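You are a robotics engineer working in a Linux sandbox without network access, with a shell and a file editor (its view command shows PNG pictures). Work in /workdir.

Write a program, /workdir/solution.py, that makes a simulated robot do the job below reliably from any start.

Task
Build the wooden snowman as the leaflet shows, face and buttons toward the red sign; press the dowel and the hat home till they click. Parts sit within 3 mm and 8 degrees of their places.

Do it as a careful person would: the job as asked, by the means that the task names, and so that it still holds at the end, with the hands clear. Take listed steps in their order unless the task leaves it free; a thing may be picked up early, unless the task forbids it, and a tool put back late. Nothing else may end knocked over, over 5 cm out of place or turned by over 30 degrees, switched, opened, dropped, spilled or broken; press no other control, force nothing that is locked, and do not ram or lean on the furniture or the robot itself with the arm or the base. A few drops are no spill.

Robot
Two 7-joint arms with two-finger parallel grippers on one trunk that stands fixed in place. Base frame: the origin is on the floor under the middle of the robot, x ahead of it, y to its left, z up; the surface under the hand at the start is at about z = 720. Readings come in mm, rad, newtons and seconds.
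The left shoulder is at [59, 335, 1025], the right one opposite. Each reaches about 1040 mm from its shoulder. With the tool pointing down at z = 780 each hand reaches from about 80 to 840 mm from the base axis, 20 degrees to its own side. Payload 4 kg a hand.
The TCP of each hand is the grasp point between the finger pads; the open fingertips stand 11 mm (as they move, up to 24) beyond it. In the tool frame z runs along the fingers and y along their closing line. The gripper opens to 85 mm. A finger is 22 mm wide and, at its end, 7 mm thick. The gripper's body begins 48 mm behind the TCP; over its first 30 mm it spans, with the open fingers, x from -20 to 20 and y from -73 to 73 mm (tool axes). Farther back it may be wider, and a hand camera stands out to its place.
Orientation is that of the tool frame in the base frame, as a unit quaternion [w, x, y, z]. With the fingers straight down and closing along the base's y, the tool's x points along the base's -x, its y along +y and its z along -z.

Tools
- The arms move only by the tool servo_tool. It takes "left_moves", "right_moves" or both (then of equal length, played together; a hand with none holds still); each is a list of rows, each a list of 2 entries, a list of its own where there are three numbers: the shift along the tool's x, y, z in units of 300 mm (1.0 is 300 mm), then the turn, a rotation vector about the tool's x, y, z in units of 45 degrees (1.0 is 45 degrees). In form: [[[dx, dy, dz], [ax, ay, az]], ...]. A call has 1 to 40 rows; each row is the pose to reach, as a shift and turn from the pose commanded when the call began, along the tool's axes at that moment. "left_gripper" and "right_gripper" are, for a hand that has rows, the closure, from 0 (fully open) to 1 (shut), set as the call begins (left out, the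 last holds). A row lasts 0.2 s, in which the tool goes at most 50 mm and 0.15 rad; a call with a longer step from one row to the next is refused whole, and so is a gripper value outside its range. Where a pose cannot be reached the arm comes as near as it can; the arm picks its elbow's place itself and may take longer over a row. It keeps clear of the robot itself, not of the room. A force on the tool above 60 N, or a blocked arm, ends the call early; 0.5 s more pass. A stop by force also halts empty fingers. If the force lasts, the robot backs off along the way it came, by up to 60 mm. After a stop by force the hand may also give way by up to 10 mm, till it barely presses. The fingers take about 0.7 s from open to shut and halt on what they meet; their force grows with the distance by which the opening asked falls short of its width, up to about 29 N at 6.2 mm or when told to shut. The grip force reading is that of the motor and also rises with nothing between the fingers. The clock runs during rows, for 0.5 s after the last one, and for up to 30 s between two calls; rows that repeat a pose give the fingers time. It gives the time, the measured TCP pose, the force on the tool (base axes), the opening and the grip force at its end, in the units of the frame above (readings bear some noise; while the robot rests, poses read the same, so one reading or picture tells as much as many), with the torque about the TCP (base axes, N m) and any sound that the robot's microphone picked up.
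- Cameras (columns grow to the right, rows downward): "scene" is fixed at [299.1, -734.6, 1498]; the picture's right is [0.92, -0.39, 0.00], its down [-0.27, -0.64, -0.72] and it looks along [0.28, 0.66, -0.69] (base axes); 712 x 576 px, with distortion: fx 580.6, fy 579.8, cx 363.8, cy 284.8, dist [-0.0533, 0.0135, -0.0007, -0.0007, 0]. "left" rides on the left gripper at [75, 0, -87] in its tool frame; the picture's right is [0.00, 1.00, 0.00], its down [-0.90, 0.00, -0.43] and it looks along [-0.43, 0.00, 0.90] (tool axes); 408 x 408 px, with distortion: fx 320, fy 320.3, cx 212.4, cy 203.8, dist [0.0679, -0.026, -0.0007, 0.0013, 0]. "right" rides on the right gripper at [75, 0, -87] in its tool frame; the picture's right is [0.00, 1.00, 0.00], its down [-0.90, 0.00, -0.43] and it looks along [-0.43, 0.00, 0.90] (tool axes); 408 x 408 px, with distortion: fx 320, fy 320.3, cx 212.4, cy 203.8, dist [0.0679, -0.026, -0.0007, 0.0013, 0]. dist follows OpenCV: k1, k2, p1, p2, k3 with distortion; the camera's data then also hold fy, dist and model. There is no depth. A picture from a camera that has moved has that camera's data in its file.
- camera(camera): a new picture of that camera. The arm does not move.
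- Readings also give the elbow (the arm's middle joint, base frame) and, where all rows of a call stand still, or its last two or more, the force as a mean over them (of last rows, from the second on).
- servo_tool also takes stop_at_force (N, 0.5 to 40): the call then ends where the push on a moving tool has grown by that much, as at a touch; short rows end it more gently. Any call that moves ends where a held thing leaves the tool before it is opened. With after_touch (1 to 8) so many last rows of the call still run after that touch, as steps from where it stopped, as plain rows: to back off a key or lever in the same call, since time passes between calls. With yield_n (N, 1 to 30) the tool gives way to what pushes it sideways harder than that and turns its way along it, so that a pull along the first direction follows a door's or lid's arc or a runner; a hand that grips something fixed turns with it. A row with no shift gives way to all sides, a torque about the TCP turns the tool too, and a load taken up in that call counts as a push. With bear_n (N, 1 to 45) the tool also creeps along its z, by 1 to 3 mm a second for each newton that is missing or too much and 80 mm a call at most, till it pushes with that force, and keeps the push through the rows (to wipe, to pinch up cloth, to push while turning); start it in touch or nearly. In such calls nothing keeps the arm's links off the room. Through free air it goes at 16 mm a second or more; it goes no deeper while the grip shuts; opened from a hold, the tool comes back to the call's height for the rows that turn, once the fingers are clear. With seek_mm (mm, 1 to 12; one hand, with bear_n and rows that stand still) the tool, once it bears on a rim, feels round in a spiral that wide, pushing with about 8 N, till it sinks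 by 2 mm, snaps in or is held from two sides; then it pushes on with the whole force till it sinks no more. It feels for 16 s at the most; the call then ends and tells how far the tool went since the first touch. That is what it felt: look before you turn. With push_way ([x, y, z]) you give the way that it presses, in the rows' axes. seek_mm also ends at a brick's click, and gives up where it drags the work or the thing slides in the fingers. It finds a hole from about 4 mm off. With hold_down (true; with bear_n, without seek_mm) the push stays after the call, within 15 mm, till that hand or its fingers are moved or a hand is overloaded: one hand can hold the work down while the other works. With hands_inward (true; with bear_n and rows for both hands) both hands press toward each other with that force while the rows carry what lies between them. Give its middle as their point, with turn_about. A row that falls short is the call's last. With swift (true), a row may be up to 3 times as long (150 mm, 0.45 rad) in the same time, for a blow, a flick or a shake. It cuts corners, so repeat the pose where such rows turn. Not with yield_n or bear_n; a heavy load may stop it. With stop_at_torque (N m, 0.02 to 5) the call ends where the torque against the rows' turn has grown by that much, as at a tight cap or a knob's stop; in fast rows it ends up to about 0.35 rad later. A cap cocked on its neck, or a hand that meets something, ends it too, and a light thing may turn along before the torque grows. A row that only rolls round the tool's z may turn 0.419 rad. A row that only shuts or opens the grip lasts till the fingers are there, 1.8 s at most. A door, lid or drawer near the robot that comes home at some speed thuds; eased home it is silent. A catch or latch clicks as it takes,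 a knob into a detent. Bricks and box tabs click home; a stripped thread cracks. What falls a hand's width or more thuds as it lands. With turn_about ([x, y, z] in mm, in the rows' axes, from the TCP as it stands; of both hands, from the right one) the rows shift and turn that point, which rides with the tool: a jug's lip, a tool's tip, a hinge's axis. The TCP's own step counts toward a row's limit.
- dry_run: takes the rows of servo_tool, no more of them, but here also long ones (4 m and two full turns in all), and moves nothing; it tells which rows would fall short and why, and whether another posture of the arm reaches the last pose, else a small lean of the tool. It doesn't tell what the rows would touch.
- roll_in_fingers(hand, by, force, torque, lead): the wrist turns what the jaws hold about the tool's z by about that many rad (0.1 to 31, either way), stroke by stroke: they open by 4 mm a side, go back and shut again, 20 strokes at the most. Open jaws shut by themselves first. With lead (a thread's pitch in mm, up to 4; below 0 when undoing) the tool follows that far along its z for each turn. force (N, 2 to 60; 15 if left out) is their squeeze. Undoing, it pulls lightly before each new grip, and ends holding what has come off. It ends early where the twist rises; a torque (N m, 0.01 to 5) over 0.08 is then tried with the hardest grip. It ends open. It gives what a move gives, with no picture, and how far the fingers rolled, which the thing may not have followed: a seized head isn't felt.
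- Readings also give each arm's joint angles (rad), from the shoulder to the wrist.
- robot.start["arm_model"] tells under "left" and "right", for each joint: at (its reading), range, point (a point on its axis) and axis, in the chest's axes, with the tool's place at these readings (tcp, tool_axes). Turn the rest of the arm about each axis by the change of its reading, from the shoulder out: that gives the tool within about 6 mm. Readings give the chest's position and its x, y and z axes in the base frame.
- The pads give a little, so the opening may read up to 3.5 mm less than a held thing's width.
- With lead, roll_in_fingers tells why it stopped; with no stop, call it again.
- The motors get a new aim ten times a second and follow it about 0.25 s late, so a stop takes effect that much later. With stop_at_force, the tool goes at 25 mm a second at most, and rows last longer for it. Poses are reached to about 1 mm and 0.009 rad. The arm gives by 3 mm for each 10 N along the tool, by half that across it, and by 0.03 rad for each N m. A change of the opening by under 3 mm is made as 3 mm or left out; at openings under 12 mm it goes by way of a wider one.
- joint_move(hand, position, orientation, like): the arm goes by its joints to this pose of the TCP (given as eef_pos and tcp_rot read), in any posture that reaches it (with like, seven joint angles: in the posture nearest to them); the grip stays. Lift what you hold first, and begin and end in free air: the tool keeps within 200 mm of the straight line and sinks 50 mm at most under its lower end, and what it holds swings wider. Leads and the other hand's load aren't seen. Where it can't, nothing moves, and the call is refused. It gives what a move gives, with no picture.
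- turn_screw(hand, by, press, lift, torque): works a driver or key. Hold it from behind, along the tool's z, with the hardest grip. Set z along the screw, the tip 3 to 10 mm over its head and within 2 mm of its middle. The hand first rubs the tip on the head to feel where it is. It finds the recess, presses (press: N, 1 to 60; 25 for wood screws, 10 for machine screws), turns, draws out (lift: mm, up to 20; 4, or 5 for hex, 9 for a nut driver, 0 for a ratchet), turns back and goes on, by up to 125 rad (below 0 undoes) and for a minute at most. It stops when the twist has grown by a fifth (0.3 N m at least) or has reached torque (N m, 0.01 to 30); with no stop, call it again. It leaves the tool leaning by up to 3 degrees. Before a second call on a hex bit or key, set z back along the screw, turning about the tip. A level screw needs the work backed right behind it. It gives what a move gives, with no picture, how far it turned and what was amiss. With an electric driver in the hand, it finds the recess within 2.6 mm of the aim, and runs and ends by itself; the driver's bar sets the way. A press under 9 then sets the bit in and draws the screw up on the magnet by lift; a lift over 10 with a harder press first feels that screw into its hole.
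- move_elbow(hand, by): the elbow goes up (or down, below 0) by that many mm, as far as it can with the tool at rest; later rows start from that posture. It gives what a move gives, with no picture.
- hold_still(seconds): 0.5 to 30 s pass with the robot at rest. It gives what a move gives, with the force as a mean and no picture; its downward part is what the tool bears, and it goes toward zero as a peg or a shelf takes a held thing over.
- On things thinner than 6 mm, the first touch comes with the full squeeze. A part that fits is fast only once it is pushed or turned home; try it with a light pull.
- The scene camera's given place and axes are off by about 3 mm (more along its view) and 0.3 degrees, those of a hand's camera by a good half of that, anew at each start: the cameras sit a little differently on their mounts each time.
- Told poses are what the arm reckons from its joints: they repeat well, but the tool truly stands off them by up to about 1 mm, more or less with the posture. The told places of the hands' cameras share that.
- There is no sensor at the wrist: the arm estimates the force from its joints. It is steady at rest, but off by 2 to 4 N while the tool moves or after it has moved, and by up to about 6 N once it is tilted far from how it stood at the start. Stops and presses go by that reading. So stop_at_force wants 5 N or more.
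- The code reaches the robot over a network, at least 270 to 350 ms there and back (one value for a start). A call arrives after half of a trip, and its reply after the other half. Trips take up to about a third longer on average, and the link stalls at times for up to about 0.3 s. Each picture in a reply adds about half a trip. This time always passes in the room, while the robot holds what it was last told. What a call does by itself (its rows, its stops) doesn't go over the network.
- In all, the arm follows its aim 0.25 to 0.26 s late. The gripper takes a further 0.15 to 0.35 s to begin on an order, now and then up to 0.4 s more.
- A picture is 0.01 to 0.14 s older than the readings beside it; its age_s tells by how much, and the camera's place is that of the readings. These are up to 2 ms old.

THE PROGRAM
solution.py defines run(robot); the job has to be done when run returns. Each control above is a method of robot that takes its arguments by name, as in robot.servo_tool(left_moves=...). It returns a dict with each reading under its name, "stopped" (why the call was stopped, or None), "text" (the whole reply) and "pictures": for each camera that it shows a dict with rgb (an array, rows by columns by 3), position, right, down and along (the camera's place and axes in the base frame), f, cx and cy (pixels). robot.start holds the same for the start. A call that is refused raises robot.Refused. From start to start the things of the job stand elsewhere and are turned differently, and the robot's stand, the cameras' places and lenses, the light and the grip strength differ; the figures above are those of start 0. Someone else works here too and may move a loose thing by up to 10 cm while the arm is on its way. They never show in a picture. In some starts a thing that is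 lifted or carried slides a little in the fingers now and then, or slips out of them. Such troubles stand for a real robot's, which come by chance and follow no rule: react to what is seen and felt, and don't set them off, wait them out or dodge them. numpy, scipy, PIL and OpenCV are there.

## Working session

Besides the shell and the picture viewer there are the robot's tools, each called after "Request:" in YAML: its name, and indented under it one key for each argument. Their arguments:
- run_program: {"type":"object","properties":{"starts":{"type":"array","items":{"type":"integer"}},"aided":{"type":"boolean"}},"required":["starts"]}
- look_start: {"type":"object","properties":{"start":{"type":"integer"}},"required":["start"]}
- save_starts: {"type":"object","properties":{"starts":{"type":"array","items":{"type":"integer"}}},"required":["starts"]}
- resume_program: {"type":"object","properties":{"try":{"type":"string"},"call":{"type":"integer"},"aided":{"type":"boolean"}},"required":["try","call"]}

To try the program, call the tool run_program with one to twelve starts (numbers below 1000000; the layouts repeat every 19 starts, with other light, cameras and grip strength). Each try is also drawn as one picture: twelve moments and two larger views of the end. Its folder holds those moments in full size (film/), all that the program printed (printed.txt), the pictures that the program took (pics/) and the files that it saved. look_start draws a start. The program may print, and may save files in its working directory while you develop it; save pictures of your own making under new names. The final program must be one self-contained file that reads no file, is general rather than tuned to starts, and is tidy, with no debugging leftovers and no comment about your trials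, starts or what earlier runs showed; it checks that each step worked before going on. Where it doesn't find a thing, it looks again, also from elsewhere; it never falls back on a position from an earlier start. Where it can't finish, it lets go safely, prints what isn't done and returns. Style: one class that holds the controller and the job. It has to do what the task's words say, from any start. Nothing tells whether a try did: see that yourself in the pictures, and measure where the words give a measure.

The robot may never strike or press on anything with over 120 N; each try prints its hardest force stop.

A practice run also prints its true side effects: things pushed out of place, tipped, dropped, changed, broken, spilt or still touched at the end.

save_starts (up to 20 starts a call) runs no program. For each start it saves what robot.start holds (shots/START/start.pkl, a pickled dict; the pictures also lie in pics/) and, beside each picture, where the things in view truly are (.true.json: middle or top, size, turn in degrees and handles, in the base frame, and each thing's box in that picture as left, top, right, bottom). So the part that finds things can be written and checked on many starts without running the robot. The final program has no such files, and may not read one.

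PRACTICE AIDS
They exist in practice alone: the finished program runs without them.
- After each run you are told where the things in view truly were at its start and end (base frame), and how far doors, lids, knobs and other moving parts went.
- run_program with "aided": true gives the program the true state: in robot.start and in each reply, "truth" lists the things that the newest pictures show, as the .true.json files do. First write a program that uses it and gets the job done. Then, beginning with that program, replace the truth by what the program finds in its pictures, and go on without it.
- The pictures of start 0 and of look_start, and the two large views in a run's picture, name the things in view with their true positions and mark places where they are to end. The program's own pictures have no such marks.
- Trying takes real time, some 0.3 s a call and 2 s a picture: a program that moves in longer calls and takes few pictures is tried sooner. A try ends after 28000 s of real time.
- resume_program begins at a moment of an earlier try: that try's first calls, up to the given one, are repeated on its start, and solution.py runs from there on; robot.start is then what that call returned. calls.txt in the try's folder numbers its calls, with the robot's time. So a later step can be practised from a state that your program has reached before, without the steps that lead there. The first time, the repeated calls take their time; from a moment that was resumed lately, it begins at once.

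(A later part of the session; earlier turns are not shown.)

```bash
cd /workdir && wc -l src/*.py && cat src/g_job.py
```

```text
   239 src/a_geometry.py
   205 src/b_parts.py
   410 src/c_vision.py
   297 src/e_motion.py
   234 src/f_look.py
   643 src/g_job.py
     4 src/z_run.py
  2032 total

    # ------------------------------------------------------------ planning

    def seat(self, name):
        """The pose in which the leaflet shows a part."""
        if name in PLUGGED:
            host, way, distance = PLUGGED[name]
            return self.where[host] @ along(way * distance, way, Z)
        return self.where['stand'] @ pose(Z * STACKED[name])

    def is_mounted(self, name, frame):
        """Whether a part at this pose is in the stand, on the dowel or in its socket, home or not."""
        if name in PLUGGED and PLUGGED[name][0] not in self.built or name != 'dowel' and 'dowel' not in self.built:
            return False
        offset = inverse(self.seat(name)) @ frame
        return norm(place(offset)[:2]) < 10 and abs(offset[2, 2]) > 0.9 and place(offset)[2] > -6 \
            and self.depth(name, frame) > 0

    def depth(self, name, frame):
        """How far a part's leading end is past the mouth."""
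        return (place(frame) - self.mouth(name)) @ self.way_in(name) + PARTS[name].half

    def mouth(self, name):
        """Where a part's leading end meets what it goes onto or into."""
        host = HOSTS[name]
        way, reach = (PLUGGED[name][1], PARTS[host].radius) if name in PLUGGED else (Z, PARTS[host].half)
        return place(self.where[host] @ pose(way * reach))

    def way_in(self, name):
        return -self.seat(name)[:3, 2]

    def way_out(self, name, frame):
        """The straight shift that takes a part from a pose into free air."""
        if not self.is_mounted(name, frame):
            return frame[:3, 2] * 45 if name == 'dowel' and frame[2, 2] > 0.9 else Z * 25
        return self.mouth(name) - self.way_in(name) * (PARTS[name].half + 10) - place(frame)

    def grasps(self, name, frame):
        """The tool poses, in a part's frame, that take it as deep as the fingertips may go, and their costs."""
        part, mounted = PARTS[name], self.is_mounted(name, frame)
        on_rest = self.on_rest(name, frame)
        up, height = Z, frame[2, 3] - (BOARD if on_rest or mounted and name in PLUGGED else underside(part, frame))
        if name == 'scarf':
            up, height = frame[:3, 2], math.inf if self.under_head(name) else part.half
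        corners = box(pose(), 11, part.radius + 12, 0)
        tools, costs = [], []
        for hold, spare, cost in holds(name, on_rest, self.under_head(name)):
            hold = turn(Z * bearing(frame[2]) * (name in PLUGGED)) @ hold
            at = frame @ hold
            if at[2, 2] < (0.1 if mounted else -0.35) and abs(at[2, 1]) < 0.5:
                room = height + ((carried(at, corners) - place(frame)) @ up).min() - min(2, 0.06 * height)
                short = max(0, -room / max(-at[:3, 2] @ up, 0.1))
                if short < spare:
                    tools.append(hold @ pose(-Z * (short + fingertip(self.jaws(name)[0]))))
                    costs.append(cost + 60 / (spare + 2 - short) + 100 * abs(at[2, 1]))
        return np.array(tools).reshape(-1, 4, 4), np.array(costs)

    def rate(self, hand, name, frame, tools):
        """The cost of each way to hold a part at a pose and on the way out of it; infinite where it can't be done."""
        costs, at = np.full(len(tools), np.inf), frame @ tools
        fair = (at[:, 2, 2] < 0.2) & (abs(at[:, 2, 1]) < 0.95)
        if fair.any():
            at = at[fair]
            out = Z if name in self.built else self.way_out(name, frame)
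            goals = np.concatenate([at, moved(at, out), at @ pose(-Z * 50)])
            joints, room = postures(self.arms[hand], goals)
            gap = np.minimum(*(self.clearance(hand, joints, opening, (name, name + ' rest', 'other arm'))
                               for opening in self.jaws(name)))
            each = np.where((room > 0.15) & (gap > 0.3), cramp(room) + 2 * np.maximum(10 - gap, 0), np.inf)
            costs[fair] = each.reshape(3, -1).max(0)
        return costs

    def jaws(self, name):
        """The opening at which a part is held, and the one with which the fingers come and go."""
        part = PARTS[name]
        if self.under_head(name):
            return TAILS_WIDTH, TAILS_WIDTH + 8
        return part.width, 2 * part.radius + min(16, 2.5 * part.radius)

    def seats(self, name, hand):
        """The poses on the snowman to which a hand could bring a part next, with their costs."""
        part, seat, frame = PARTS[name], self.seat(name), self.where[name]
        if name in PLUGGED:
            return [(seat @ turn(Z * roll * SIDE[hand] * (name == 'nose')), 60 - roll) for roll in (60, 52)]
        if part.round:
            return [(seat @ turn(Z * yaw), 0) for yaw in range(0, 360, 30)]
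        off = abs(turn_of(inverse(seat) @ frame)[2]) if self.is_mounted(name, frame) and frame[2, 2] > 0 else 360
        yaws = [*range(-180, -30, 30), -30, -20, -10, 10, 20, *range(30, 180, 30)]
        return [(seat, 0)] + [(seat @ turn(Z * yaw), 100 + abs(yaw)) for yaw in yaws if abs(yaw) < off - 10]

    def stopovers(self, name):
        """The poses on the board from which a part may be easier to bring to its seat, with their costs."""
        frame = self.where[name]
        ways = [] if name == 'dowel' and frame[2, 2] > 0.9 else [pose(axes=frame[:3, :3])]
        roll = turn(Z * bearing(frame[2]) * (name in PLUGGED))
        if name in PLUGGED:
            ways = [along((0, 0, 0), X, Z) @ inverse(roll)]
        elif name != 'dowel':
            tipped = [turn(heading(bearing(frame[:3, 2]) + a) * 90) @ ways[0] for a in range(0, 360, 45)]
            ways += [pose()] + [way for way in tipped if way[2, 2] > frame[2, 2] + 0.7]
        for way in sorted(ways, key=lambda way: -way[2, 2]):
            for target in self.on_board(name, way):
                if name in (*PLUGGED, 'scarf'):
                    yield target, self.best_move(name, target @ roll, self.seats).cost
                else:
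                    yield target, -200 * way[2, 2] - 60 * way[2, 0]

    def on_board(self, name, attitude):
        """Poses of a part, tilted like this, at the two places in reach of both hands that lie most freely."""
        spots = np.array([(x, y, BOARD) for x in range(460, 620, 20) for y in range(-240, 241, 20)], float)
        room = np.minimum(self.gaps(spots + Z * 15), [2 * self.within_board(spot) for spot in spots])
        way = pose(axes=attitude[:3, :3])
        return [pose(spots[side][room[side].argmax()] - Z * underside(PARTS[name], way)) @ turn(Z * yaw) @ way
                for side in (spots[:, 1] > 0, spots[:, 1] < 0) for yaw in range(0, 360, 60)]

    def reluctance(self, poses, spread):
        """The cost of poses that are within so many mm and degrees of those tried before in this step."""
        offsets = [inverse(earlier) @ poses for earlier in self.tried]
        return 25 * sum(norm(place(offset)) + norm(turn_of(offset)) < spread for offset in offsets)

    def best_move(self, name, frame, targets):
        """The best hand and grip that bring a part from a pose to one of its targets, and that target."""
        best = Record(cost=np.inf)
        tools, costs = self.grasps(name, frame)
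        if len(tools):
            costs = costs + self.reluctance(frame @ tools, 25)
        for hand in HANDS:
            pick = costs + self.rate(hand, name, frame, tools)
            for target, cost in targets(name, hand):
                usable = np.flatnonzero(pick + cost < best.cost)
                totals = cost + pick[usable] + self.rate(hand, name, target, tools[usable])
                if totals.min(initial=np.inf) < best.cost:
                    grip = inverse(tools[usable[totals.argmin()]])
                    best = Record(cost=totals.min(), hand=hand, grip=grip, target=target)
        return best

    def plan(self, name):
        """How to bring a part to its seat, or else to a stopover; the cost is infinite if there is no way."""
        direct = self.best_move(name, self.where[name], self.seats)
        if direct.cost < SHAKY or name in self.built:
            return direct
        stopovers = list(self.stopovers(name))
        return min(direct, self.best_move(name, self.where[name], lambda *_: stopovers), key=lambda move: move.cost)

    # ------------------------------------------------------------ handling

    def take(self, name, hand, grip):
        """Takes hold of a part, after a last look that it is still there."""
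        part, frame = PARTS[name], self.where[name]
        self.tried.append(frame @ inverse(grip))
        if not self.go(hand, self.tried[-1] @ pose(-Z * 50), self.jaws(name)[1]):
            raise RuntimeError(f'there is no free way to the {name}')
        view = self.unhidden(self.picture(hand), frame, (name,))
        spread = [2, 2, 0.2, 0, 0, 0 if part.round else 1]
        seen, share = recognised(self.model(name, frame), [frame], [view], spread, 20)
        self.trace(name, seen, share, 0, [view])
        sight = unit(place(frame) - place(view.camera))
        across = np.cross(sight, np.cross(place(seen) - place(frame), sight))
        if share < 0.45 or norm(across) > 5:
            raise RuntimeError(f'the {name} is no longer where it was')
        seen = moved(frame, across * [0.5, 0.5, 0])
        at = seen @ inverse(grip)
        self.move(hand, at @ pose(-Z * 9), step=12)
        if self.push(hand, at, at[:3, 2], 3, step=5) > 4:
            self.draw_back(hand, name)
            raise RuntimeError(f'the fingers met something on their way to the {name}')
        self.grip(name, hand, seen)

    def grip(self, name, hand, frame):
        """Shuts the fingers on a part that lies between them."""
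        width = self.jaws(name)[0]
        if PARTS[name].soft:
            self.squeeze(hand, width - 1)
        else:
            self.set_opening(hand, 0)
        if not -5 < self.opening(hand) - width < 2:
            self.draw_back(hand, name)
            raise RuntimeError(f'the fingers missed the {name}')
        grip = inverse(self.tool(hand)) @ frame
        self.held[hand] = Record(name=name, grip=moved(grip, -Y * grip[1, 3]), width=self.opening(hand),
                                 taken_at=self.tool(hand))
        del self.where[name]

    def let_go(self, hand):
        """Opens the fingers and draws them back."""
        load, self.held[hand] = self.held[hand], None
        self.where[load.name] = self.tool(hand) @ load.grip
        self.draw_back(hand, load.name)

    def draw_back(self, hand, name):
        """Opens the fingers just wide enough for a part and takes them off it."""
        self.set_opening(hand, self.jaws(name)[1])
        self.move(hand, self.aim[hand] @ pose(-Z * 45), step=12)

    def see_load(self, hand, view):
        """Measures how the held part sits in the fingers, in a view from either hand; tells what share of it fits."""
        load, at = self.held[hand], self.tool(hand)
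        frame = at @ load.grip
        part = PARTS[load.name]
        if part.soft:
            part = squashed(part, load.grip[1, :3], self.opening(hand))
        elif load.name in PLUGGED and self.is_mounted(load.name, frame):
            part = cut(part, self.depth(load.name, frame) + 2 - part.half, 99)
        axes = along(place(frame), Z - at[:3, 1] * at[2, 1], np.cross(at[:3, 1], Z))[:3, :3]
        spread = [2, 0, 2, 0, 3, 0] if view.hand != hand else [0, 0.6, 0, 0, 0, 2] if load.name in PLUGGED \
            else [0.6, 0.6, 2, 1, 2, 3]
        seen, share = fit(part, frame, [view], spread, axes)
        if share < 0.7 and (load.name in STACKED or view.hand != hand):
            starts = [turned(frame, axes[:, 1] * angle, place(at) + axes[:, 2] * 10) for angle in range(-30, 31, 10)]
            fits = [fit(part, match(part, start, view, 30, level=False)[1], [view], [4, 1, 4, 2, 6, 2], axes)
                    for start in starts]
            slid = max(fits, key=lambda entry: entry[1])
            if slid[1] > max(0.55, share + 0.12) and (view.hand == hand or self.confirms(hand, part, slid[0])):
                seen, share = slid
        self.trace(load.name, seen, share, 0, [view], part)
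        if share > 0.45:
            load.grip = inverse(at) @ seen
        return share

    def confirms(self, hand, part, frame):
        """Whether a hand's own camera shows the part that it holds at this pose."""
        return fit(part, frame, [self.picture(hand)], [0.7, 0.7, 0.7, 1.5, 1.5, 1.5], reaches=(4, 2.5, 1.5))[1] > 0.65

    def hover(self, hand, target, elsewhere):
        """Brings the held part near its target, to where the hand's camera sees past it to the mouth."""
        load = self.held[hand]
        part, mouth = PARTS[load.name], self.mouth(load.name)
        at = moved(target, self.way_out(load.name, target)) @ inverse(load.grip)
        shifts = np.array(list(itertools.product(range(-60, 61, 12), range(-60, 61, 12), (0, 20, 40))))
        shifts = np.concatenate([shifts - at[:3, 2] * back for back in (0, 60, 120)])
        sights = (mouth - place(at) - shifts) @ at[:3, :3] - CAMERA_AT
        between = CAMERA_AT + sights[:, None] * np.linspace(0.3, 1, 24)[:, None]
        balls = gripper_balls(self.opening(hand))
        if load.name == 'scarf':
            balls = np.vstack([balls, [[*tail.mean(0), 10] for tail in solids_of(part, load.grip)[1:]]])
        gap = np.minimum(distance_from(part, load.grip, between),
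                         (norm(between[..., None, :] - balls[:, :3]) - balls[:, 3]).min(-1) - 2)
        if load.name in PLUGGED:
            gap = np.minimum(gap, 6 + self.gaps(carried(at, between) + shifts[:, None], (HOSTS[load.name],)))
        off_centre = np.degrees(np.arccos(unit(sights) @ CAMERA_WAY))
        usable = (gap.min(-1) > 9) & (off_centre < 26)
        if elsewhere:
            usable &= norm(place(at) + shifts - place(self.aim[hand])) > 30
        end_on = (unit(sights) @ at[2, :3] < -0.91) & (HOSTS[load.name] == 'dowel')
        costs = np.where(usable, norm(shifts) + off_centre + 60 * end_on, np.inf)
        choices = [(moved(at, shifts[i]), costs[i]) for i in np.argsort(costs)[:120] if usable[i]]
        if not self.go_to_best(hand, choices, margin=5):
            raise RuntimeError(f'there is no free way to the snowman with the {load.name}')

    def see_host(self, host, view, least):
        """Measures the stand and a part on it in a view; tells whether at least this share of that part fitted."""
        for name in dict.fromkeys(('stand', host)):
            frame = self.where[name]
            model = DOWEL_TOP if name == 'dowel' else self.model(name, frame)
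            top = frame @ pose(Z * model.half)
            spread = [2, 2, 0.3, 1, 1, 3] if model.colour == 'white' else [2, 2, 0.3, 0, 0, 0]
            seen, share = recognised(model, [frame], [self.unhidden(view, top, (name,))], spread, 12)
            self.trace(name, seen, share, 0, [view], model)
< truncated lines 268-357 >
...0):
            return self.seat(name) @ pose((up, aside, full - depth)) @ inverse(load.grip)

        def reached():
            return self.depth(name, self.tool(hand) @ load.grip)

        def advance(goal, limit):
            self.push(hand, goal, self.way_in(name), limit, place(load.grip @ pose(-Z * PARTS[name].half)))
            self.trace_push(name, -reached())
        if not self.is_mounted(name, self.tool(hand) @ load.grip):
            self.sight(hand)
            if not self.go(hand, at(-12)):
                raise RuntimeError(f'there is no free way to the snowman with the {name}')
        with contextlib.suppress(LookupError):
            self.watch(hand)
        self.prodded.add(name)
        with contextlib.ExitStack() as helping:
            with contextlib.suppress(LookupError):
                helping.enter_context(self.pressing('crown', 10, [other], [at(reached()), at(full)]))
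            for offset in ((0, 0), (0, 1.3), (0, -1.3), (1.1, 0), (-1.1, 0)):
                if reached() < 7.5 or not self.is_mounted(name, self.tool(hand) @ load.grip):
                    self.move(hand, at(-6, *offset), step=6)
                    advance(at(6.5, *offset), 4)
                if reached() >= 5:
                    advance(at(full + 1, *offset), 4)
                if reached() >= 7.5:
                    return self.let_go(hand)
            self.move(hand, at(-12), step=6)
        raise RuntimeError(f'the {name} does not go in')

    def pinch(self):
        """Presses the nose home by pinching it and the head, which leaves the loose stand where it is."""
        way = self.way_in('nose')
        back = place(self.where['head']) + way * PARTS['head'].radius
        span, now = ((back - place(frame)) @ way + PARTS['nose'].half
                     for frame in (self.seat('nose'), self.where['nose']))
        middle = back - way * now / 2
        tilts = (72, 69) if self.built & set(TWIGS) else (85, 80, 90)
        choices = [(tool(middle - Z * (90 - tilt) / 8, bearing(way) + side * 90, tilt, roll) @ pose(-Z * 69),
                    abs(tilt - tilts[0]) + 20 * (roll == 0)) for side in (1, -1) for tilt in tilts for roll in (180, 0)]
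        hand = self.nearest_to(middle, choices, FULL_OPENING, 5)
        self.park(OTHER[hand])
        start = self.aim[hand]
        self.move(hand, start @ pose(Z * 60), step=10)
        self.set_opening(hand, span - 5)
        self.trace_push('nose', self.opening(hand))
        if span - 3 < self.opening(hand) < span + 0.8:
            self.home.add('nose')
        self.set_opening(hand, FULL_OPENING)
        self.move(hand, start, step=12)
        self.where['nose'] = self.seat('nose')

    def press_twigs(self):
        """Presses both twigs home at once, each hand bearing the other one's push."""
        twigs, end = dict(zip(HANDS, TWIGS)), pose(Z * PARTS['left twig'].half)
        for hand, name in twigs.items():
            at = tool(place(self.where[name] @ end), bearing(self.way_in(name)), 90 - ARM_ELEVATION, 180)
            self.nearest_to(place(at), [(at @ pose(-Z * (fingertip(0) + 15)), 0)], 0, 5, [hand])

        def advance(shifts):
            rows = [[[0, 0, shift / 300], [0, 0, 0]] for shift in shifts]
            self.note(self.robot.servo_tool(left_moves=rows, right_moves=rows))
            self.aim = {hand: self.tool(hand) for hand in HANDS}
        advance([5, 10, *range(12, 27), 26, 26])
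        short = sum((place(self.seat(name) @ end) - place(self.tool(hand) @ pose(Z * fingertip(0)))) @ self.way_in(name)
                    for hand, name in twigs.items())
        self.trace_push('twigs', short)
        if -4.5 < short < 0.8:
            self.home.update(TWIGS)
        advance([*range(-1, -15, -2), -20, -35, -50, -50])

    def spin(self, hand, target):
        """Turns the held part on the dowel, as far toward the target as the arm can."""
        lift = Z * (0 if 'crown' in self.built else 1.5)
        start = moved(self.aim[hand], lift)
        frame = self.tool(hand) @ self.held[hand].grip
        angle = wrapped(bearing(target[:3, 0]) - bearing(frame[:3, 0]))
        path = [turned(start, Z * a, place(frame)) for a in np.linspace(0, angle, 2 + int(abs(angle) / 4))]
        while len(path) > 1 and followed(self.arms[hand], self.joints(hand), path) is None:
            path.pop()
        self.servo(hand, path + [moved(path[-1], -lift)] * 2)

    def set_down(self, hand, targets):
        """Stands the held part on the board, at the handiest of some poses."""
        load = self.held[hand]
        if not self.go_to_best(hand, [(moved(at @ inverse(load.grip), Z * 25), 0) for at in targets], margin=0):
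            raise LookupError('there is no free way to a free place on the board')
        target = moved(self.aim[hand] @ load.grip, -Z * 25)
        self.see_load(hand, self.picture(hand))
        self.push(hand, target @ inverse(load.grip), -Z, 3, step=6)

    def strokes(self, name):
        """Where the fingertips could start to push a part to freer room, along the pose's x; the best come first."""
        part, frame = PARTS[name], self.where[name]
        level = BOARD + 2 + 2 * PARTS['stand'].half * (underside(part, frame) > BOARD + 14)
        core = carried(frame, np.outer(np.linspace(-1, 1, 17), Z * part.half))
        strokes = []
        for way, aside in itertools.product(RING[::2], (0, 6, -6, 14, -14, 24, -24)):
            lane = along((*place(frame)[:2], level), Z, way) @ pose(Y * aside)
            ahead, beside, _ = carried(inverse(lane), core[2:-2]).T
            met = ahead[abs(beside) < part.radius + 3]
            gain = (self.gaps(core + way * SWEEP, (name,)) - self.gaps(core, (name,))).mean()
            if len(met) and gain > 3:
                start = lane @ pose(X * (met.min() - part.radius - part.half / 4 - 16))
                distance = norm(place(start) + way * SWEEP - WITHIN_REACH)
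                strokes.append((0.2 * distance + abs(aside) - gain + self.reluctance(start, 40), start))
        return [start for _, start in sorted(strokes, key=lambda stroke: stroke[0])]

    def sweep(self, name):
        """Pushes a loose part that no grip fits toward free room, with the tips of the shut fingers."""
        balls = gripper_balls(0)
        for start in [] if self.is_mounted(name, self.where[name]) else self.strokes(name):
            way = start[:3, 0]
            path = np.linspace(0, SWEEP + 15, 10)[:, None, None] * way
            choices = [(at @ pose(-Z * 25), tilt) for at, tilt in touches(place(start))
                       if (self.gaps(carried(at, balls[:, :3]) + path, (name,)) > balls[:, 3] + 1).all()
                       and (self.gaps(carried(at, balls[:, :3])) > balls[:, 3]).all()]
            with contextlib.suppress(LookupError):
                hand = self.nearest_to(place(start), choices, 0, 3)
                self.tried.append(start)
                self.park(OTHER[hand])
                self.move(hand, self.aim[hand] @ pose(Z * 25), step=8)
                self.push(hand, moved(self.aim[hand], path[-1, 0]), way, 6, step=7)
                self.move(hand, moved(self.aim[hand], -way * 3) @ pose(-Z * 30), step=8)
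                self.where[name] = moved(self.where[name], way * SWEEP / 2)
                return
        raise RuntimeError(f'no hand can get at the {name}')

    def carry(self, name):
        """Takes a part and brings it to its seat, or else to a place from which that is easier."""
        for other in [other for other in STEPS if other not in (name, *self.built) and other in self.where]:
            if distance_from(PARTS[other], self.where[other], place(self.where[name])) < PARTS[name].girth + 25:
                self.inspect(other)
        plan = self.plan(name)
        if plan.cost == np.inf:
            return self.sweep(name)
        hand, frame = plan.hand, self.where[name]
        self.trace_plan(name, plan)
        self.park(OTHER[hand])
        self.take(name, hand, plan.grip)
        if not self.is_mounted(name, plan.target):
            self.move(hand, moved(self.aim[hand], self.way_out(name, frame)), step=10)
            self.set_down(hand, [plan.target])
        elif name in PLUGGED:
            if not self.is_mounted(name, frame):
                self.move(hand, moved(self.aim[hand], self.way_out(name, frame)), step=10)
            self.held[hand].grip = self.held[hand].grip @ inverse(plan.target) @ self.seat(name)
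            return self.plug(hand)
        elif self.is_mounted(name, frame) and frame[2, 2] * plan.target[2, 2] > 0.9:
            self.home.discard('nose')
            self.spin(hand, plan.target)
        else:
            self.move(hand, moved(self.aim[hand], self.way_out(name, frame)), step=10)
            self.insert(hand, plan.target)
        self.let_go(hand)

    @contextlib.contextmanager
    def pressing(self, name, limit, hands=HANDS, others=()):
        """Presses on top of a part with the tips of the shut fingers, clear of these poses of the other hand.

        A part that is pressed for its own sake is also brought onto the stand's axis."""
        top = pose(Z * PARTS[name].half)
        end, home = place(self.where[name] @ top), place(self.seat(name) @ top)
        own, wide = gripper_balls(0), gripper_balls(25)
        choices = []
        for at, tilt in touches(end):
            gap = min([50] + [(norm(carried(at, own[:, :3])[:, None] - carried(other, wide[:, :3]))
                               - own[:, 3:] - wide[:, 3]).min() for other in others])
            if gap > 12:
                choices.append((moved(at, Z * 12), tilt + 4 * max(0, 28 - gap)))
        hand = self.nearest_to(end, choices, 0, 3, hands)
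        at = moved(self.aim[hand], -Z * 12)
        tip = place(inverse(at) @ pose(end))
        self.push(hand, moved(at, -Z * 1.5), -Z, 1.5, tip, step=4)
        shift = np.zeros(3) if others else home - end
        self.push(hand, moved(at, shift - Z * 3), -Z, limit, tip, stay=True)
        self.trace_push(name, place(self.tool(hand))[2] - place(at)[2] + 3)
        self.where[name] = moved(self.where[name], shift)
        try:
            yield
        finally:
            self.move(hand, self.slack[hand], step=8)
            self.move(hand, moved(self.aim[hand], Z * 25), step=8)

    def press(self, name):
        """Presses a part home."""
        with self.pressing(name, 48 if name in PRESSED and name not in self.home else 10):
            pass

    # ------------------------------------------------------------ the job

    def amend(self, name):
        """Does the next thing that a part needs as it was last seen; tells whether it needed anything."""
        frame = self.where[name]
        offset = inverse(self.seat(name)) @ frame
        proud, aside, twist = place(offset)[2], norm(place(offset)[:2]), abs(turn_of(offset)[2])
        loose = not self.is_mounted(name, frame) or offset[2, 2] < 0 or name in TWIGS and (proud > 6 or twist > 20)
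        if loose and name in self.prodded:
            self.prodded.remove(name)
            self.do_step(HOSTS[name])
        elif loose:
            self.home.discard(name)
            self.carry(name)
        elif name == 'nose' and (name not in self.home or proud > (3.5 if self.handled[-1] == name else 1.6)):
            self.pinch()
        elif name == TWIGS[-1] and not self.home.issuperset(TWIGS):
            self.press_twigs()
        elif name in PRESSED and name not in self.home or name == 'crown' and aside > 2:
            self.press(name)
        elif name in STACKED and name not in (*PRESSED, *self.built) and proud > 2:
            self.press(name)
        elif name in FACING and twist > LEEWAY[name] + 2 * self.under_head(name):
            self.carry(name)
        else:
            return False
        self.handled.append(name)
        return True

    def free_hands(self):
        """Puts down whatever the hands hold."""
        for hand, load in self.held.items():
            if load and not self.is_mounted(load.name, self.tool(hand) @ load.grip):
                try:
                    self.set_down(hand, self.on_board(load.name, load.taken_at @ load.grip))
                except LookupError:
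                    drop = underside(PARTS[load.name], self.tool(hand) @ load.grip) - TABLE
                    self.push(hand, moved(self.aim[hand], -Z * drop), -Z, 3, step=6)
            if load:
                self.let_go(hand)

    @contextlib.contextmanager
    def attempt(self, what):
        """Reports whatever goes wrong inside instead of passing it on."""
        try:
            yield
        except Exception as trouble:
            print(f'{what}: {trouble}')

    def do_step(self, name):
        """Works on one step of the leaflet until its part is seen to be right; tells whether it is."""
        self.tried.clear()
        for again in range(TRIES):
            with self.attempt(name):
                self.free_hands()
                if again:
                    self.find_stand()
                self.locate(name)
                if not self.amend(name):
                    self.built.add(name)
                    return True
        return False

    def prepare(self):
        """Finds the things and gets to know the cameras; tells whether it could."""
        for round_number in range(5):
            with self.attempt('first look'):
                self.where.clear()
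                self.survey(round_number)
                if 'stand' not in self.where:
                    raise RuntimeError('cannot find the stand')
                for hand in HANDS:
                    if hand not in self.calibrated:
                        self.calibrate(hand)
                return True
        return False

    def review(self, names):
        """Looks built parts over and rights them, till a round needs no handling; tells which stay wrong."""
        for _ in range(3):
            handled, wrong = len(self.handled), []
            for name in names:
                self.built -= {name} & set(PLUGGED)
                if not self.do_step(name):
                    wrong.append(name)
            if len(self.handled) == handled:
                break
        return wrong

    def follow_leaflet(self):
        """Takes the steps in their order, and tells which are not done."""
        for number, name in enumerate(STEPS):
            if name == 'head':
                self.review(FACING[:-1])
            if not self.do_step(name):
                return STEPS[number:]
        return self.review((*FACING, 'crown', *PLUGGED))

    def build(self):
        """Does the job, clears the hands away and tells how it went."""
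        undone = self.follow_leaflet() if self.prepare() else STEPS
        with self.attempt('letting go'):
            self.free_hands()
        for hand in HANDS:
            with self.attempt(f'{hand} hand'):
                self.park(hand)
        print('Not done: ' + ', '.join(undone) if undone else 'The snowman is built.')
```

```bash
cd /workdir && cat src/e_motion.py
```

```text
# ---------------------------------------------------------------- the robot and its job

HIGH, SWING_HEIGHT = 970.0, 1060.0
TRIES = 12
SWEEP = 35.0
JOINT_STIFFNESS = 1.0e6


class SnowmanBuilder:
    """Controls both arms and builds the snowman step by step, checking each step by eye or by feel."""

    def __init__(self, robot):
        self.robot = robot
        self.readings = dict(robot.start)
        chest = pose(robot.start['chest position'], np.array(robot.start['chest axes']).T)
        self.arms = {hand: arm_of(robot.start['arm_model'][hand], chest) for hand in HANDS}
        self.aim = {hand: self.tool(hand) for hand in HANDS}
        self.slack = dict(self.aim)
        self.mount = {hand: MOUNT for hand in HANDS}
        self.gains = {hand: balance(robot.start['pictures'][hand]['rgb'], None) for hand in HANDS}
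        self.held = {hand: None for hand in HANDS}
        self.where = {}
        self.rests = {}
        self.board = None
        self.leaflet = None
        self.calibrated = set()
        self.built = set()
        self.home = set()
        self.tried = []
        self.prodded = set()
        self.handled = []

    # ------------------------------------------------------------ readings

    def tool(self, hand):
        rotation = Rotation.from_quat(np.roll(self.readings[hand + '_tcp_rot'], -1))
        return pose(self.readings[hand + '_eef_pos'], rotation.as_matrix())

    def joints(self, hand):
        return np.array(self.readings[hand + '_joint angles'])

    def opening(self, hand):
        return min(self.readings[hand + '_gripper_width'], FULL_OPENING)

    def force(self, hand):
        return np.array(self.readings[hand + '_ft_force'])

    def note(self, reply):
        """Takes in a reply with its sounds, and raises if a hand has lost what it held."""
        self.readings.update(reply)
        for sound in re.findall('snap|click|pop', ' '.join(re.findall('heard:.*', reply['text']))):
            if sound == 'pop':
                self.home.discard('crown' if 'crown' in self.home else 'dowel')
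            else:
                self.home.add('crown' if 'dowel' in self.home else 'dowel')
        for hand, load in self.held.items():
            if load and self.opening(hand) < 0.5 * load.width:
                self.held[hand], self.aim[hand] = None, self.tool(hand)
                raise RuntimeError(f'the {load.name} slipped out of the fingers')

    def picture(self, hand):
        picture = self.robot.camera(camera=hand)['pictures'][hand]
        self.gains[hand] = balance(picture['rgb'], self.gains[hand])
        return make_view(picture, hand, self.tool(hand), self.mount[hand], self.opening(hand), self.gains[hand])

    # ------------------------------------------------------------ room to move

    def gaps(self, points, ignore=()):
        """How far each point is from the nearest known thing on the table."""
        gap = np.full(points.shape[:-1], 1e3)
        things = {**{name: (PARTS[name], frame) for name, frame in self.where.items()}, **self.rests}
        for name, (part, frame) in things.items():
            if name not in ignore:
                gap = np.minimum(gap, distance_from(part, frame, points) + 2 * part.soft)
        if self.leaflet is not None:
            ahead, aside, up = np.moveaxis((points - place(self.leaflet)) @ self.leaflet[:3, :3], -1, 0)
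            beyond_edge = np.maximum(abs(aside) - LEAFLET_HALF - 8, up - 330)
            gap = np.minimum(gap, np.hypot(np.maximum(-ahead, 0), np.maximum(beyond_edge, 0)))
        return gap

    def hand_balls(self, hand, opening=None):
        balls = gripper_balls(self.opening(hand) if opening is None else opening)
        if self.held[hand] is None:
            return balls
        return np.vstack([balls, balls_of(PARTS[self.held[hand].name], self.held[hand].grip)])

    def clearance(self, hand, joints, opening=None, ignore=()):
        """The least gap in each posture between an arm and the things, the table or the other arm."""
        points, radii = arm_balls(self.arms[hand], joints, self.hand_balls(hand, opening))
        gap = self.gaps(points, ignore) - radii
        gap = np.minimum(gap, points[..., 2] - radii - np.where(radii < 4, TABLE - 3, BOARD))
        if 'other arm' not in ignore:
            other = OTHER[hand]
            others, sizes = arm_balls(self.arms[other], self.joints(other), self.hand_balls(other))
            gap = np.minimum(gap, (norm(points[..., None, :] - others) - sizes).min(-1) - radii - 15)
        return gap.min(-1)

    # ------------------------------------------------------------ moving

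    def servo(self, hand, path, opening=None, **options):
        """Sends the tool through these poses; tells whether it was let go all the way."""
        while path:
            base = inverse(self.aim[hand])
            steps = list(itertools.takewhile(lambda step: norm(turn_of(step)) < 165, (base @ p for p in path[:40])))
            options[hand + '_moves'] = [[(place(s) / 300).tolist(), (turn_of(s) / 45).tolist()] for s in steps]
            if opening is not None:
                options[hand + '_gripper'] = float(np.clip(1 - opening / FULL_OPENING, 0, 1))
            reply = self.robot.servo_tool(**options)
            self.note(reply)
            if reply['stopped'] or 'short' in reply['text']:
                self.aim[hand] = self.tool(hand)
                if not (self.held[hand] and 'left the tool' in str(reply['stopped'])):
                    return False
                offsets = inverse(self.aim[hand]) @ np.array(path[:len(steps)])
                path = path[(norm(place(offsets)) + 5 * norm(turn_of(offsets))).argmin():]
            else:
                self.aim[hand], path = path[len(steps) - 1], path[len(steps):]
        return True

    def move(self, hand, goal, step=20, opening=None, rest=1, **options):
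        return self.servo(hand, line(self.aim[hand], goal, step) + [goal] * rest, opening, **options)

    def pace(self, hand):
        """The length of a row through free air."""
        return 30 if self.held[hand] else 45

    def set_opening(self, hand, opening):
        for _ in range(3):
            if self.servo(hand, [self.aim[hand]] * 2, opening):
                break

    def squeeze(self, hand, opening):
        """Shuts the fingers to an opening on something soft, and waits till they have settled."""
        self.servo(hand, [self.aim[hand]] * 2, opening)
        for _ in range(4):
            before = self.opening(hand)
            if self.servo(hand, [self.aim[hand]] * 2) and abs(self.opening(hand) - before) < 0.7:
                break

    def ready_fingers(self, hand, opening):
        """Opens or shuts empty fingers, after drawing them back from what they would touch."""
        widths = np.linspace(self.opening(hand), opening, 5)
        if min(self.clearance(hand, self.joints(hand), width) for width in widths) < 5:
            self.move(hand, self.aim[hand] @ pose(-Z * 50))
        self.set_opening(hand, opening)

    def give(self, hand, way):
        """How the tool shifts and turns for each newton that pushes it along a direction."""
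        jac = jacobian(*forward(self.arms[hand], self.joints(hand)), 1)
        change, fingers = jac @ jac[:3].T @ way / JOINT_STIFFNESS, self.tool(hand)[:3, 2]
        return np.r_[change[:3] + 0.15 * (way + fingers * (fingers @ way)), np.degrees(change[3:])]

    def push(self, hand, goal, way, limit, point=np.zeros(3), step=2.5, stay=False):
        """Moves along a direction to a pose in short steps, till a click or a force limit in N, and stays or eases off.

        A point of the tool is steered along its line against the arm's give. Tells how far short it ends."""
        def miss():
            return place(goal @ pose(point)) - place(self.tool(hand) @ pose(point))
        home, give, left = set(self.home), self.give(hand, way), miss() @ way
        soft = give[:3] @ way
        free_trim = place(self.aim[hand] @ pose(point)) - place(self.tool(hand) @ pose(point))
        load_trim, lag, blocked, going = np.zeros(3), 0.0, 0.0, True

        def aim(short, lag):
            at = moved(goal, free_trim + load_trim * lag - way * short)
            return nudged(at, give * lag / soft, np.eye(3))
        for _ in range(60):
            if left < 0.4 or lag > limit * soft or self.home > home or not going:
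                break
            stride = min(step, left + 0.3)
            depth, short = left - stride - lag, left - stride * (1 - blocked)
            going = self.move(hand, aim(short, short - depth), step=step + 2)
            before, left = left, miss() @ way
            lag, blocked = left - depth, np.clip(1.3 - 1.6 * (before - left) / stride, 0, 1)
            if lag < 3:
                free_trim = free_trim + 0.4 * (miss() - way * left)
            else:
                load_trim = load_trim + 0.4 * (miss() - way * left) / lag
        self.slack[hand] = aim(left, 0) if lag > 1.5 and going else self.aim[hand]
        if lag > 1.5 and going and not stay:
            self.move(hand, self.slack[hand], step=8)
        return left

    def way_up(self, hand, start, posture, height, is_free):
        """A free way from a pose up to a height, and its postures; None if the arm has none."""
        arm = self.arms[hand]
        inward = unit((arm.points[1] - place(start)) * [1, 1, 0])
        shapes = (height, 0), (height - 50, 120), (0, 120), (0, 220)
        for retreat, (knee, back) in itertools.product((0, 60, 140), shapes):
            clear = start @ pose(-Z * retreat)
            corners = [start, clear, raised(clear, knee), moved(raised(clear, height), inward * back)]
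            path = [start] + [at for one, other in zip(corners, corners[1:]) if (one != other).any()
                              for at in line(one, other, self.pace(hand))]
            joints = followed(arm, posture, path)
            if joints is not None and is_free(joints):
                return path, joints
        return None

    def routes(self, hand, goal, posture, is_free):
        """Ways to a pose, the lowest first; each is a list of legs (by joints or not, poses, postures)."""
        arm, start = self.arms[hand], self.aim[hand]
        for height in (0, max(place(start)[2], place(goal)[2]) + 40, HIGH, SWING_HEIGHT):
            ends = [self.way_up(hand, *end, height, is_free) for end in ((start, self.joints(hand)), (goal, posture))]
            if None in ends:
                continue
            (rise, risen), (sink, sunk) = ends[0], (part[::-1] for part in ends[1])
            for laps in (0, 1, -1):
                path = line(rise[-1], sink[0], self.pace(hand), laps) + sink[1:]
                crossed = followed(arm, risen[-1], path) if len(path) < 70 else None
                if crossed is not None:
                    yield [(False, rise[1:] + path, np.vstack([risen, crossed]))]
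            if height == SWING_HEIGHT:
                yield [(False, rise, risen), (True, sink[:1], sunk[:1]), (False, sink, sunk)]

    def go(self, hand, goal, opening=None, may_park=True, may_swing=True):
        """Brings the tool to a pose by a way that touches nothing; tells whether it got there."""
        if opening is not None and abs(opening - self.opening(hand)) > 5:
            self.ready_fingers(hand, opening)
        self.relax(hand)
        arm = self.arms[hand]
        (easy,), (room,) = postures(arm, [goal])
        at_ends = min(self.clearance(hand, easy, opening, ('other arm',)),
                      self.clearance(hand, self.joints(hand), opening))
        needed = min(12, 0.7 * at_ends, at_ends - 1.5)

        def is_free(joints):
            return self.clearance(hand, np.vstack([joints, (joints[1:] + joints[:-1]) / 2]), opening).min() >= needed
        best = None
        for legs in self.routes(hand, goal, easy, is_free):
            if not all(is_free(leg[2]) for leg in legs) or len(legs) > 1 and not may_swing:
                continue
            joints = np.vstack([leg[2] for leg in legs])
            rooms = joint_room(arm, joints)
            strain = max(0, abs(joints[-1] - easy)[:4].max() - 0.3) + 3 * max(0, min(room, 0.3) - rooms[-1]) \
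                + 5 * max(0, min(rooms[0], room, 0.2) - 0.03 - rooms.min())
            cost = len(joints) + 100 * strain + 30 * len(legs)
            if best is None or cost < best[0]:
                best = cost, legs
            if strain == 0 and len(joints) < 45:
                break
        if best is None:
            return may_park and self.park(OTHER[hand]) and self.go(hand, goal, opening, False)
        for by_joints, path, joints in best[1]:
            if by_joints and not self.swing_over(hand, path[0], joints[-1]):
                return self.go(hand, goal, opening, may_park, False)
            if not by_joints and not self.servo(hand, path + [path[-1]], opening):
                return False
        return True

    def relax(self, hand):
        """Turns joints that stand at their limits away from them, where there is room for that."""
        arm, joints = self.arms[hand], self.joints(hand)
        if joint_room(arm, joints) < 0.06:
            low, high = arm.limits[:, 0] + [0.25, 0.25, 0.25, 0.55, 0.25, 0.25, 0.25], arm.limits[:, 1] - 0.25
            way = np.linspace(joints, np.clip(joints, low, high), 8)
            gaps, frames = self.clearance(hand, way), forward(arm, way)[0]
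            if gaps.min() > min(5, gaps[0] - 1):
                self.servo(hand, list(self.aim[hand] @ inverse(frames[0]) @ frames))

    def swing_over(self, hand, goal, posture):
        """Moves an arm by its joints into another posture; tells whether it could."""
        orientation = np.roll(Rotation.from_matrix(goal[:3, :3]).as_quat(), 1)
        try:
            reply = self.robot.joint_move(hand=hand, position=place(goal).tolist(), orientation=orientation.tolist(),
                                          like=posture.tolist())
        except self.robot.Refused:
            return False
        self.note(reply)
        self.aim[hand] = self.tool(hand) if reply['stopped'] else goal
        return not reply['stopped']

    def park(self, hand):
        """Takes an empty hand out of the other one's way; tells whether it moved."""
        spot = np.array([430, SIDE[hand] * 430, HIGH + 30])
        if self.held[hand] or norm(place(self.aim[hand]) - spot) < 60:
            return False
        return self.go_to_best(hand, [(tool(spot, azimuth), 0) for azimuth in range(0, 360, 30)], may_park=False)

    def go_to_best(self, hand, choices, opening=None, margin=12, may_park=True):
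        """Goes to the best of several (pose, cost) that is in reach and clear; tells whether there was one."""
        if not choices:
            return False
        joints, room = postures(self.arms[hand], [goal for goal, _ in choices])
        costs = [cost for _, cost in choices] + 8 * abs(joints - self.joints(hand)).sum(-1) + cramp(room)
        idle = ('other arm',) if may_park and not self.held[OTHER[hand]] else ()
        usable = (room > 0.12) & (self.clearance(hand, joints, opening, idle) > margin)
        order = [i for i in np.argsort(costs) if usable[i]]
        return any(self.go(hand, choices[i][0], opening, may_park) for i in order[:8])

    def nearest_to(self, point, choices, opening, margin=12, hands=HANDS):
        """Brings the nearest empty hand that can to the best of several (pose, cost), and tells which it is."""
        for hand in sorted(hands, key=lambda side: norm(self.arms[side].points[1] - point)):
            if not self.held[hand] and self.go_to_best(hand, choices, opening, margin):
                return hand
        raise LookupError('no hand can get there')
```

```bash
cd /workdir && sed -n 262,360p src/g_job.py
```

```text
                foot = place(self.seat(name) @ pose(-Z * model.half))
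                way = unit(place(seen @ pose(Z * model.half)) - foot)
                self.where[name] = along(foot + way * model.half, way)
            elif name == host and name != 'stand':
                self.where[name] = seen
            elif share > 0.6:
                self.set_stand(seen)
        return True

    def sight(self, hand, attitude=pose()):
        """Measures the held part and what it goes onto or into; if need be from elsewhere, or after a search."""
        load = self.held[hand]
        for attempt, least in enumerate((0.78, 0.72, 0.66, 0.6)):
            if attempt == 2:
                self.go(hand, moved(load.taken_at, Z * 120))
                self.find_stand()
            self.hover(hand, self.seat(load.name) @ attitude, attempt % 2)
            view = self.picture(hand)
            if self.see_load(hand, view) <= 0.45 and load.name in STACKED:
                raise RuntimeError(f'cannot see how the {load.name} sits in the fingers')
            view = covered(view, solids_of(PARTS[load.name], view.tool @ load.grip), 4)
            if self.see_host(HOSTS[load.name], view, least):
                return
        raise RuntimeError(f'cannot see the {HOSTS[load.name]}')

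    def insert(self, hand, target):
        """Brings the held part onto the dowel or into the stand, trying around the place seen if it meets the rim."""
        load = self.held[hand]
        name, attitude = load.name, inverse(self.seat(load.name)) @ target
        tight = name in PRESSED
        for ahead, aside in ((0, 0), (-1.3, 0), (1.3, 0), (0, 1.3), (0, -1.3), (-2.6, 0), (2.6, 0), (0, 0)):
            self.sight(hand, attitude)
            target, way = self.seat(name) @ attitude, self.way_in(name)
            home = target @ inverse(load.grip)
            across = home[:3, 1]
            entry = moved(home, self.way_out(name, target) + aside * across + ahead * np.cross(across, way))
            lead = place(inverse(home) @ moved(target, way * PARTS[name].half))
            self.move(hand, moved(entry, -way * 3), step=12)
            self.push(hand, moved(entry, way * 16), way, {'dowel': 16, 'crown': 8}.get(name, 4), lead)
            if PARTS[name].soft and (self.see_load(hand, self.picture(hand)) < 0.6
                                     or (self.tool(hand) @ load.grip)[2, 2] < 0.97):
                self.move(hand, moved(entry, -way * 15), step=6)
                raise RuntimeError(f'the {name} has tipped in the fingers')
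            self.trace_push(name, 6 - self.depth(name, self.tool(hand) @ load.grip))
            if self.depth(name, self.tool(hand) @ load.grip) > 3:
                if tight:
                    self.push(hand, moved(home, way * 2), way, 16)
                else:
                    self.move(hand, moved(home, -way * min(7, (place(home) - place(entry)) @ way - 16)), step=6)
                    self.push(hand, home, way, 3, step=4)
                self.trace_push(name, -self.depth(name, self.tool(hand) @ load.grip))
                if self.depth(name, self.tool(hand) @ load.grip) > 7:
                    return
            self.move(hand, entry, step=6)
        raise RuntimeError(f'the {name} does not go in')

    def watch(self, hand):
        """Measures the held part and its host with the other hand's camera, from the side."""
        load = self.held[hand]
        host, way = HOSTS[load.name], self.way_in(load.name)
        best_rise = 25 if load.name == 'nose' else 5
        eyes = [(heading(bearing(way) + side * aside, rise), 1.5 * abs(aside - 95) + abs(rise - best_rise))
                for side in (1, -1) for aside in range(65, 126, 10) for rise in (5, 15, 25, 35, 45)]
        view = self.look(self.mouth(load.name), eyes, 140, [OTHER[hand]], (host,))
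        near_side = np.sign((inverse(self.tool(hand)) @ view.camera)[1, 3])
        view = covered(view, finger_solids(self.tool(hand), self.opening(hand), [near_side]), 4)
        if self.see_load(hand, self.unhidden(view, self.tool(hand) @ load.grip, ())) <= 0.45:
            raise RuntimeError(f'cannot see how the {load.name} sits in the fingers')
        frame, sides = self.where[host], self.model(host, self.where[host])
        view = self.unhidden(covered(view, solids_of(PARTS[load.name], self.tool(hand) @ load.grip), 4), frame, (host,))
        axes = along(place(frame), Z, way)[:3, :3]
        seen, share = max((fit(sides, moved(frame, axes[:, 0] * shift), [view], [3, 0, 2, 0, 1, 0], axes)
                           for shift in (0, -4, 4)), key=lambda entry: entry[1])
        self.trace(host, seen, share, 0, [view], sides)
        if share < 0.5:
            raise RuntimeError(f'the {host} is not where it was')
        level = Z * (frame[2, 3] - seen[2, 3])
        self.where[host] = moved(seen, level)
        load.grip = inverse(self.tool(hand)) @ moved(self.tool(hand) @ load.grip, level)

    def plug(self, hand):
        """Plugs the held part into its socket and lets it go, while the other hand holds the snowman down."""
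        load, other = self.held[hand], OTHER[hand]
        name = load.name
        full = self.depth(name, self.seat(name))

        def at(depth, up=0, aside=0):
            return self.seat(name) @ pose((up, aside, full - depth)) @ inverse(load.grip)

        def reached():
            return self.depth(name, self.tool(hand) @ load.grip)

        def advance(goal, limit):
            self.push(hand, goal, self.way_in(name), limit, place(load.grip @ pose(-Z * PARTS[name].half)))
            self.trace_push(name, -reached())
        if not self.is_mounted(name, self.tool(hand) @ load.grip):
            self.sight(hand)
            if not self.go(hand, at(-12)):
                raise RuntimeError(f'there is no free way to the snowman with the {name}')
```

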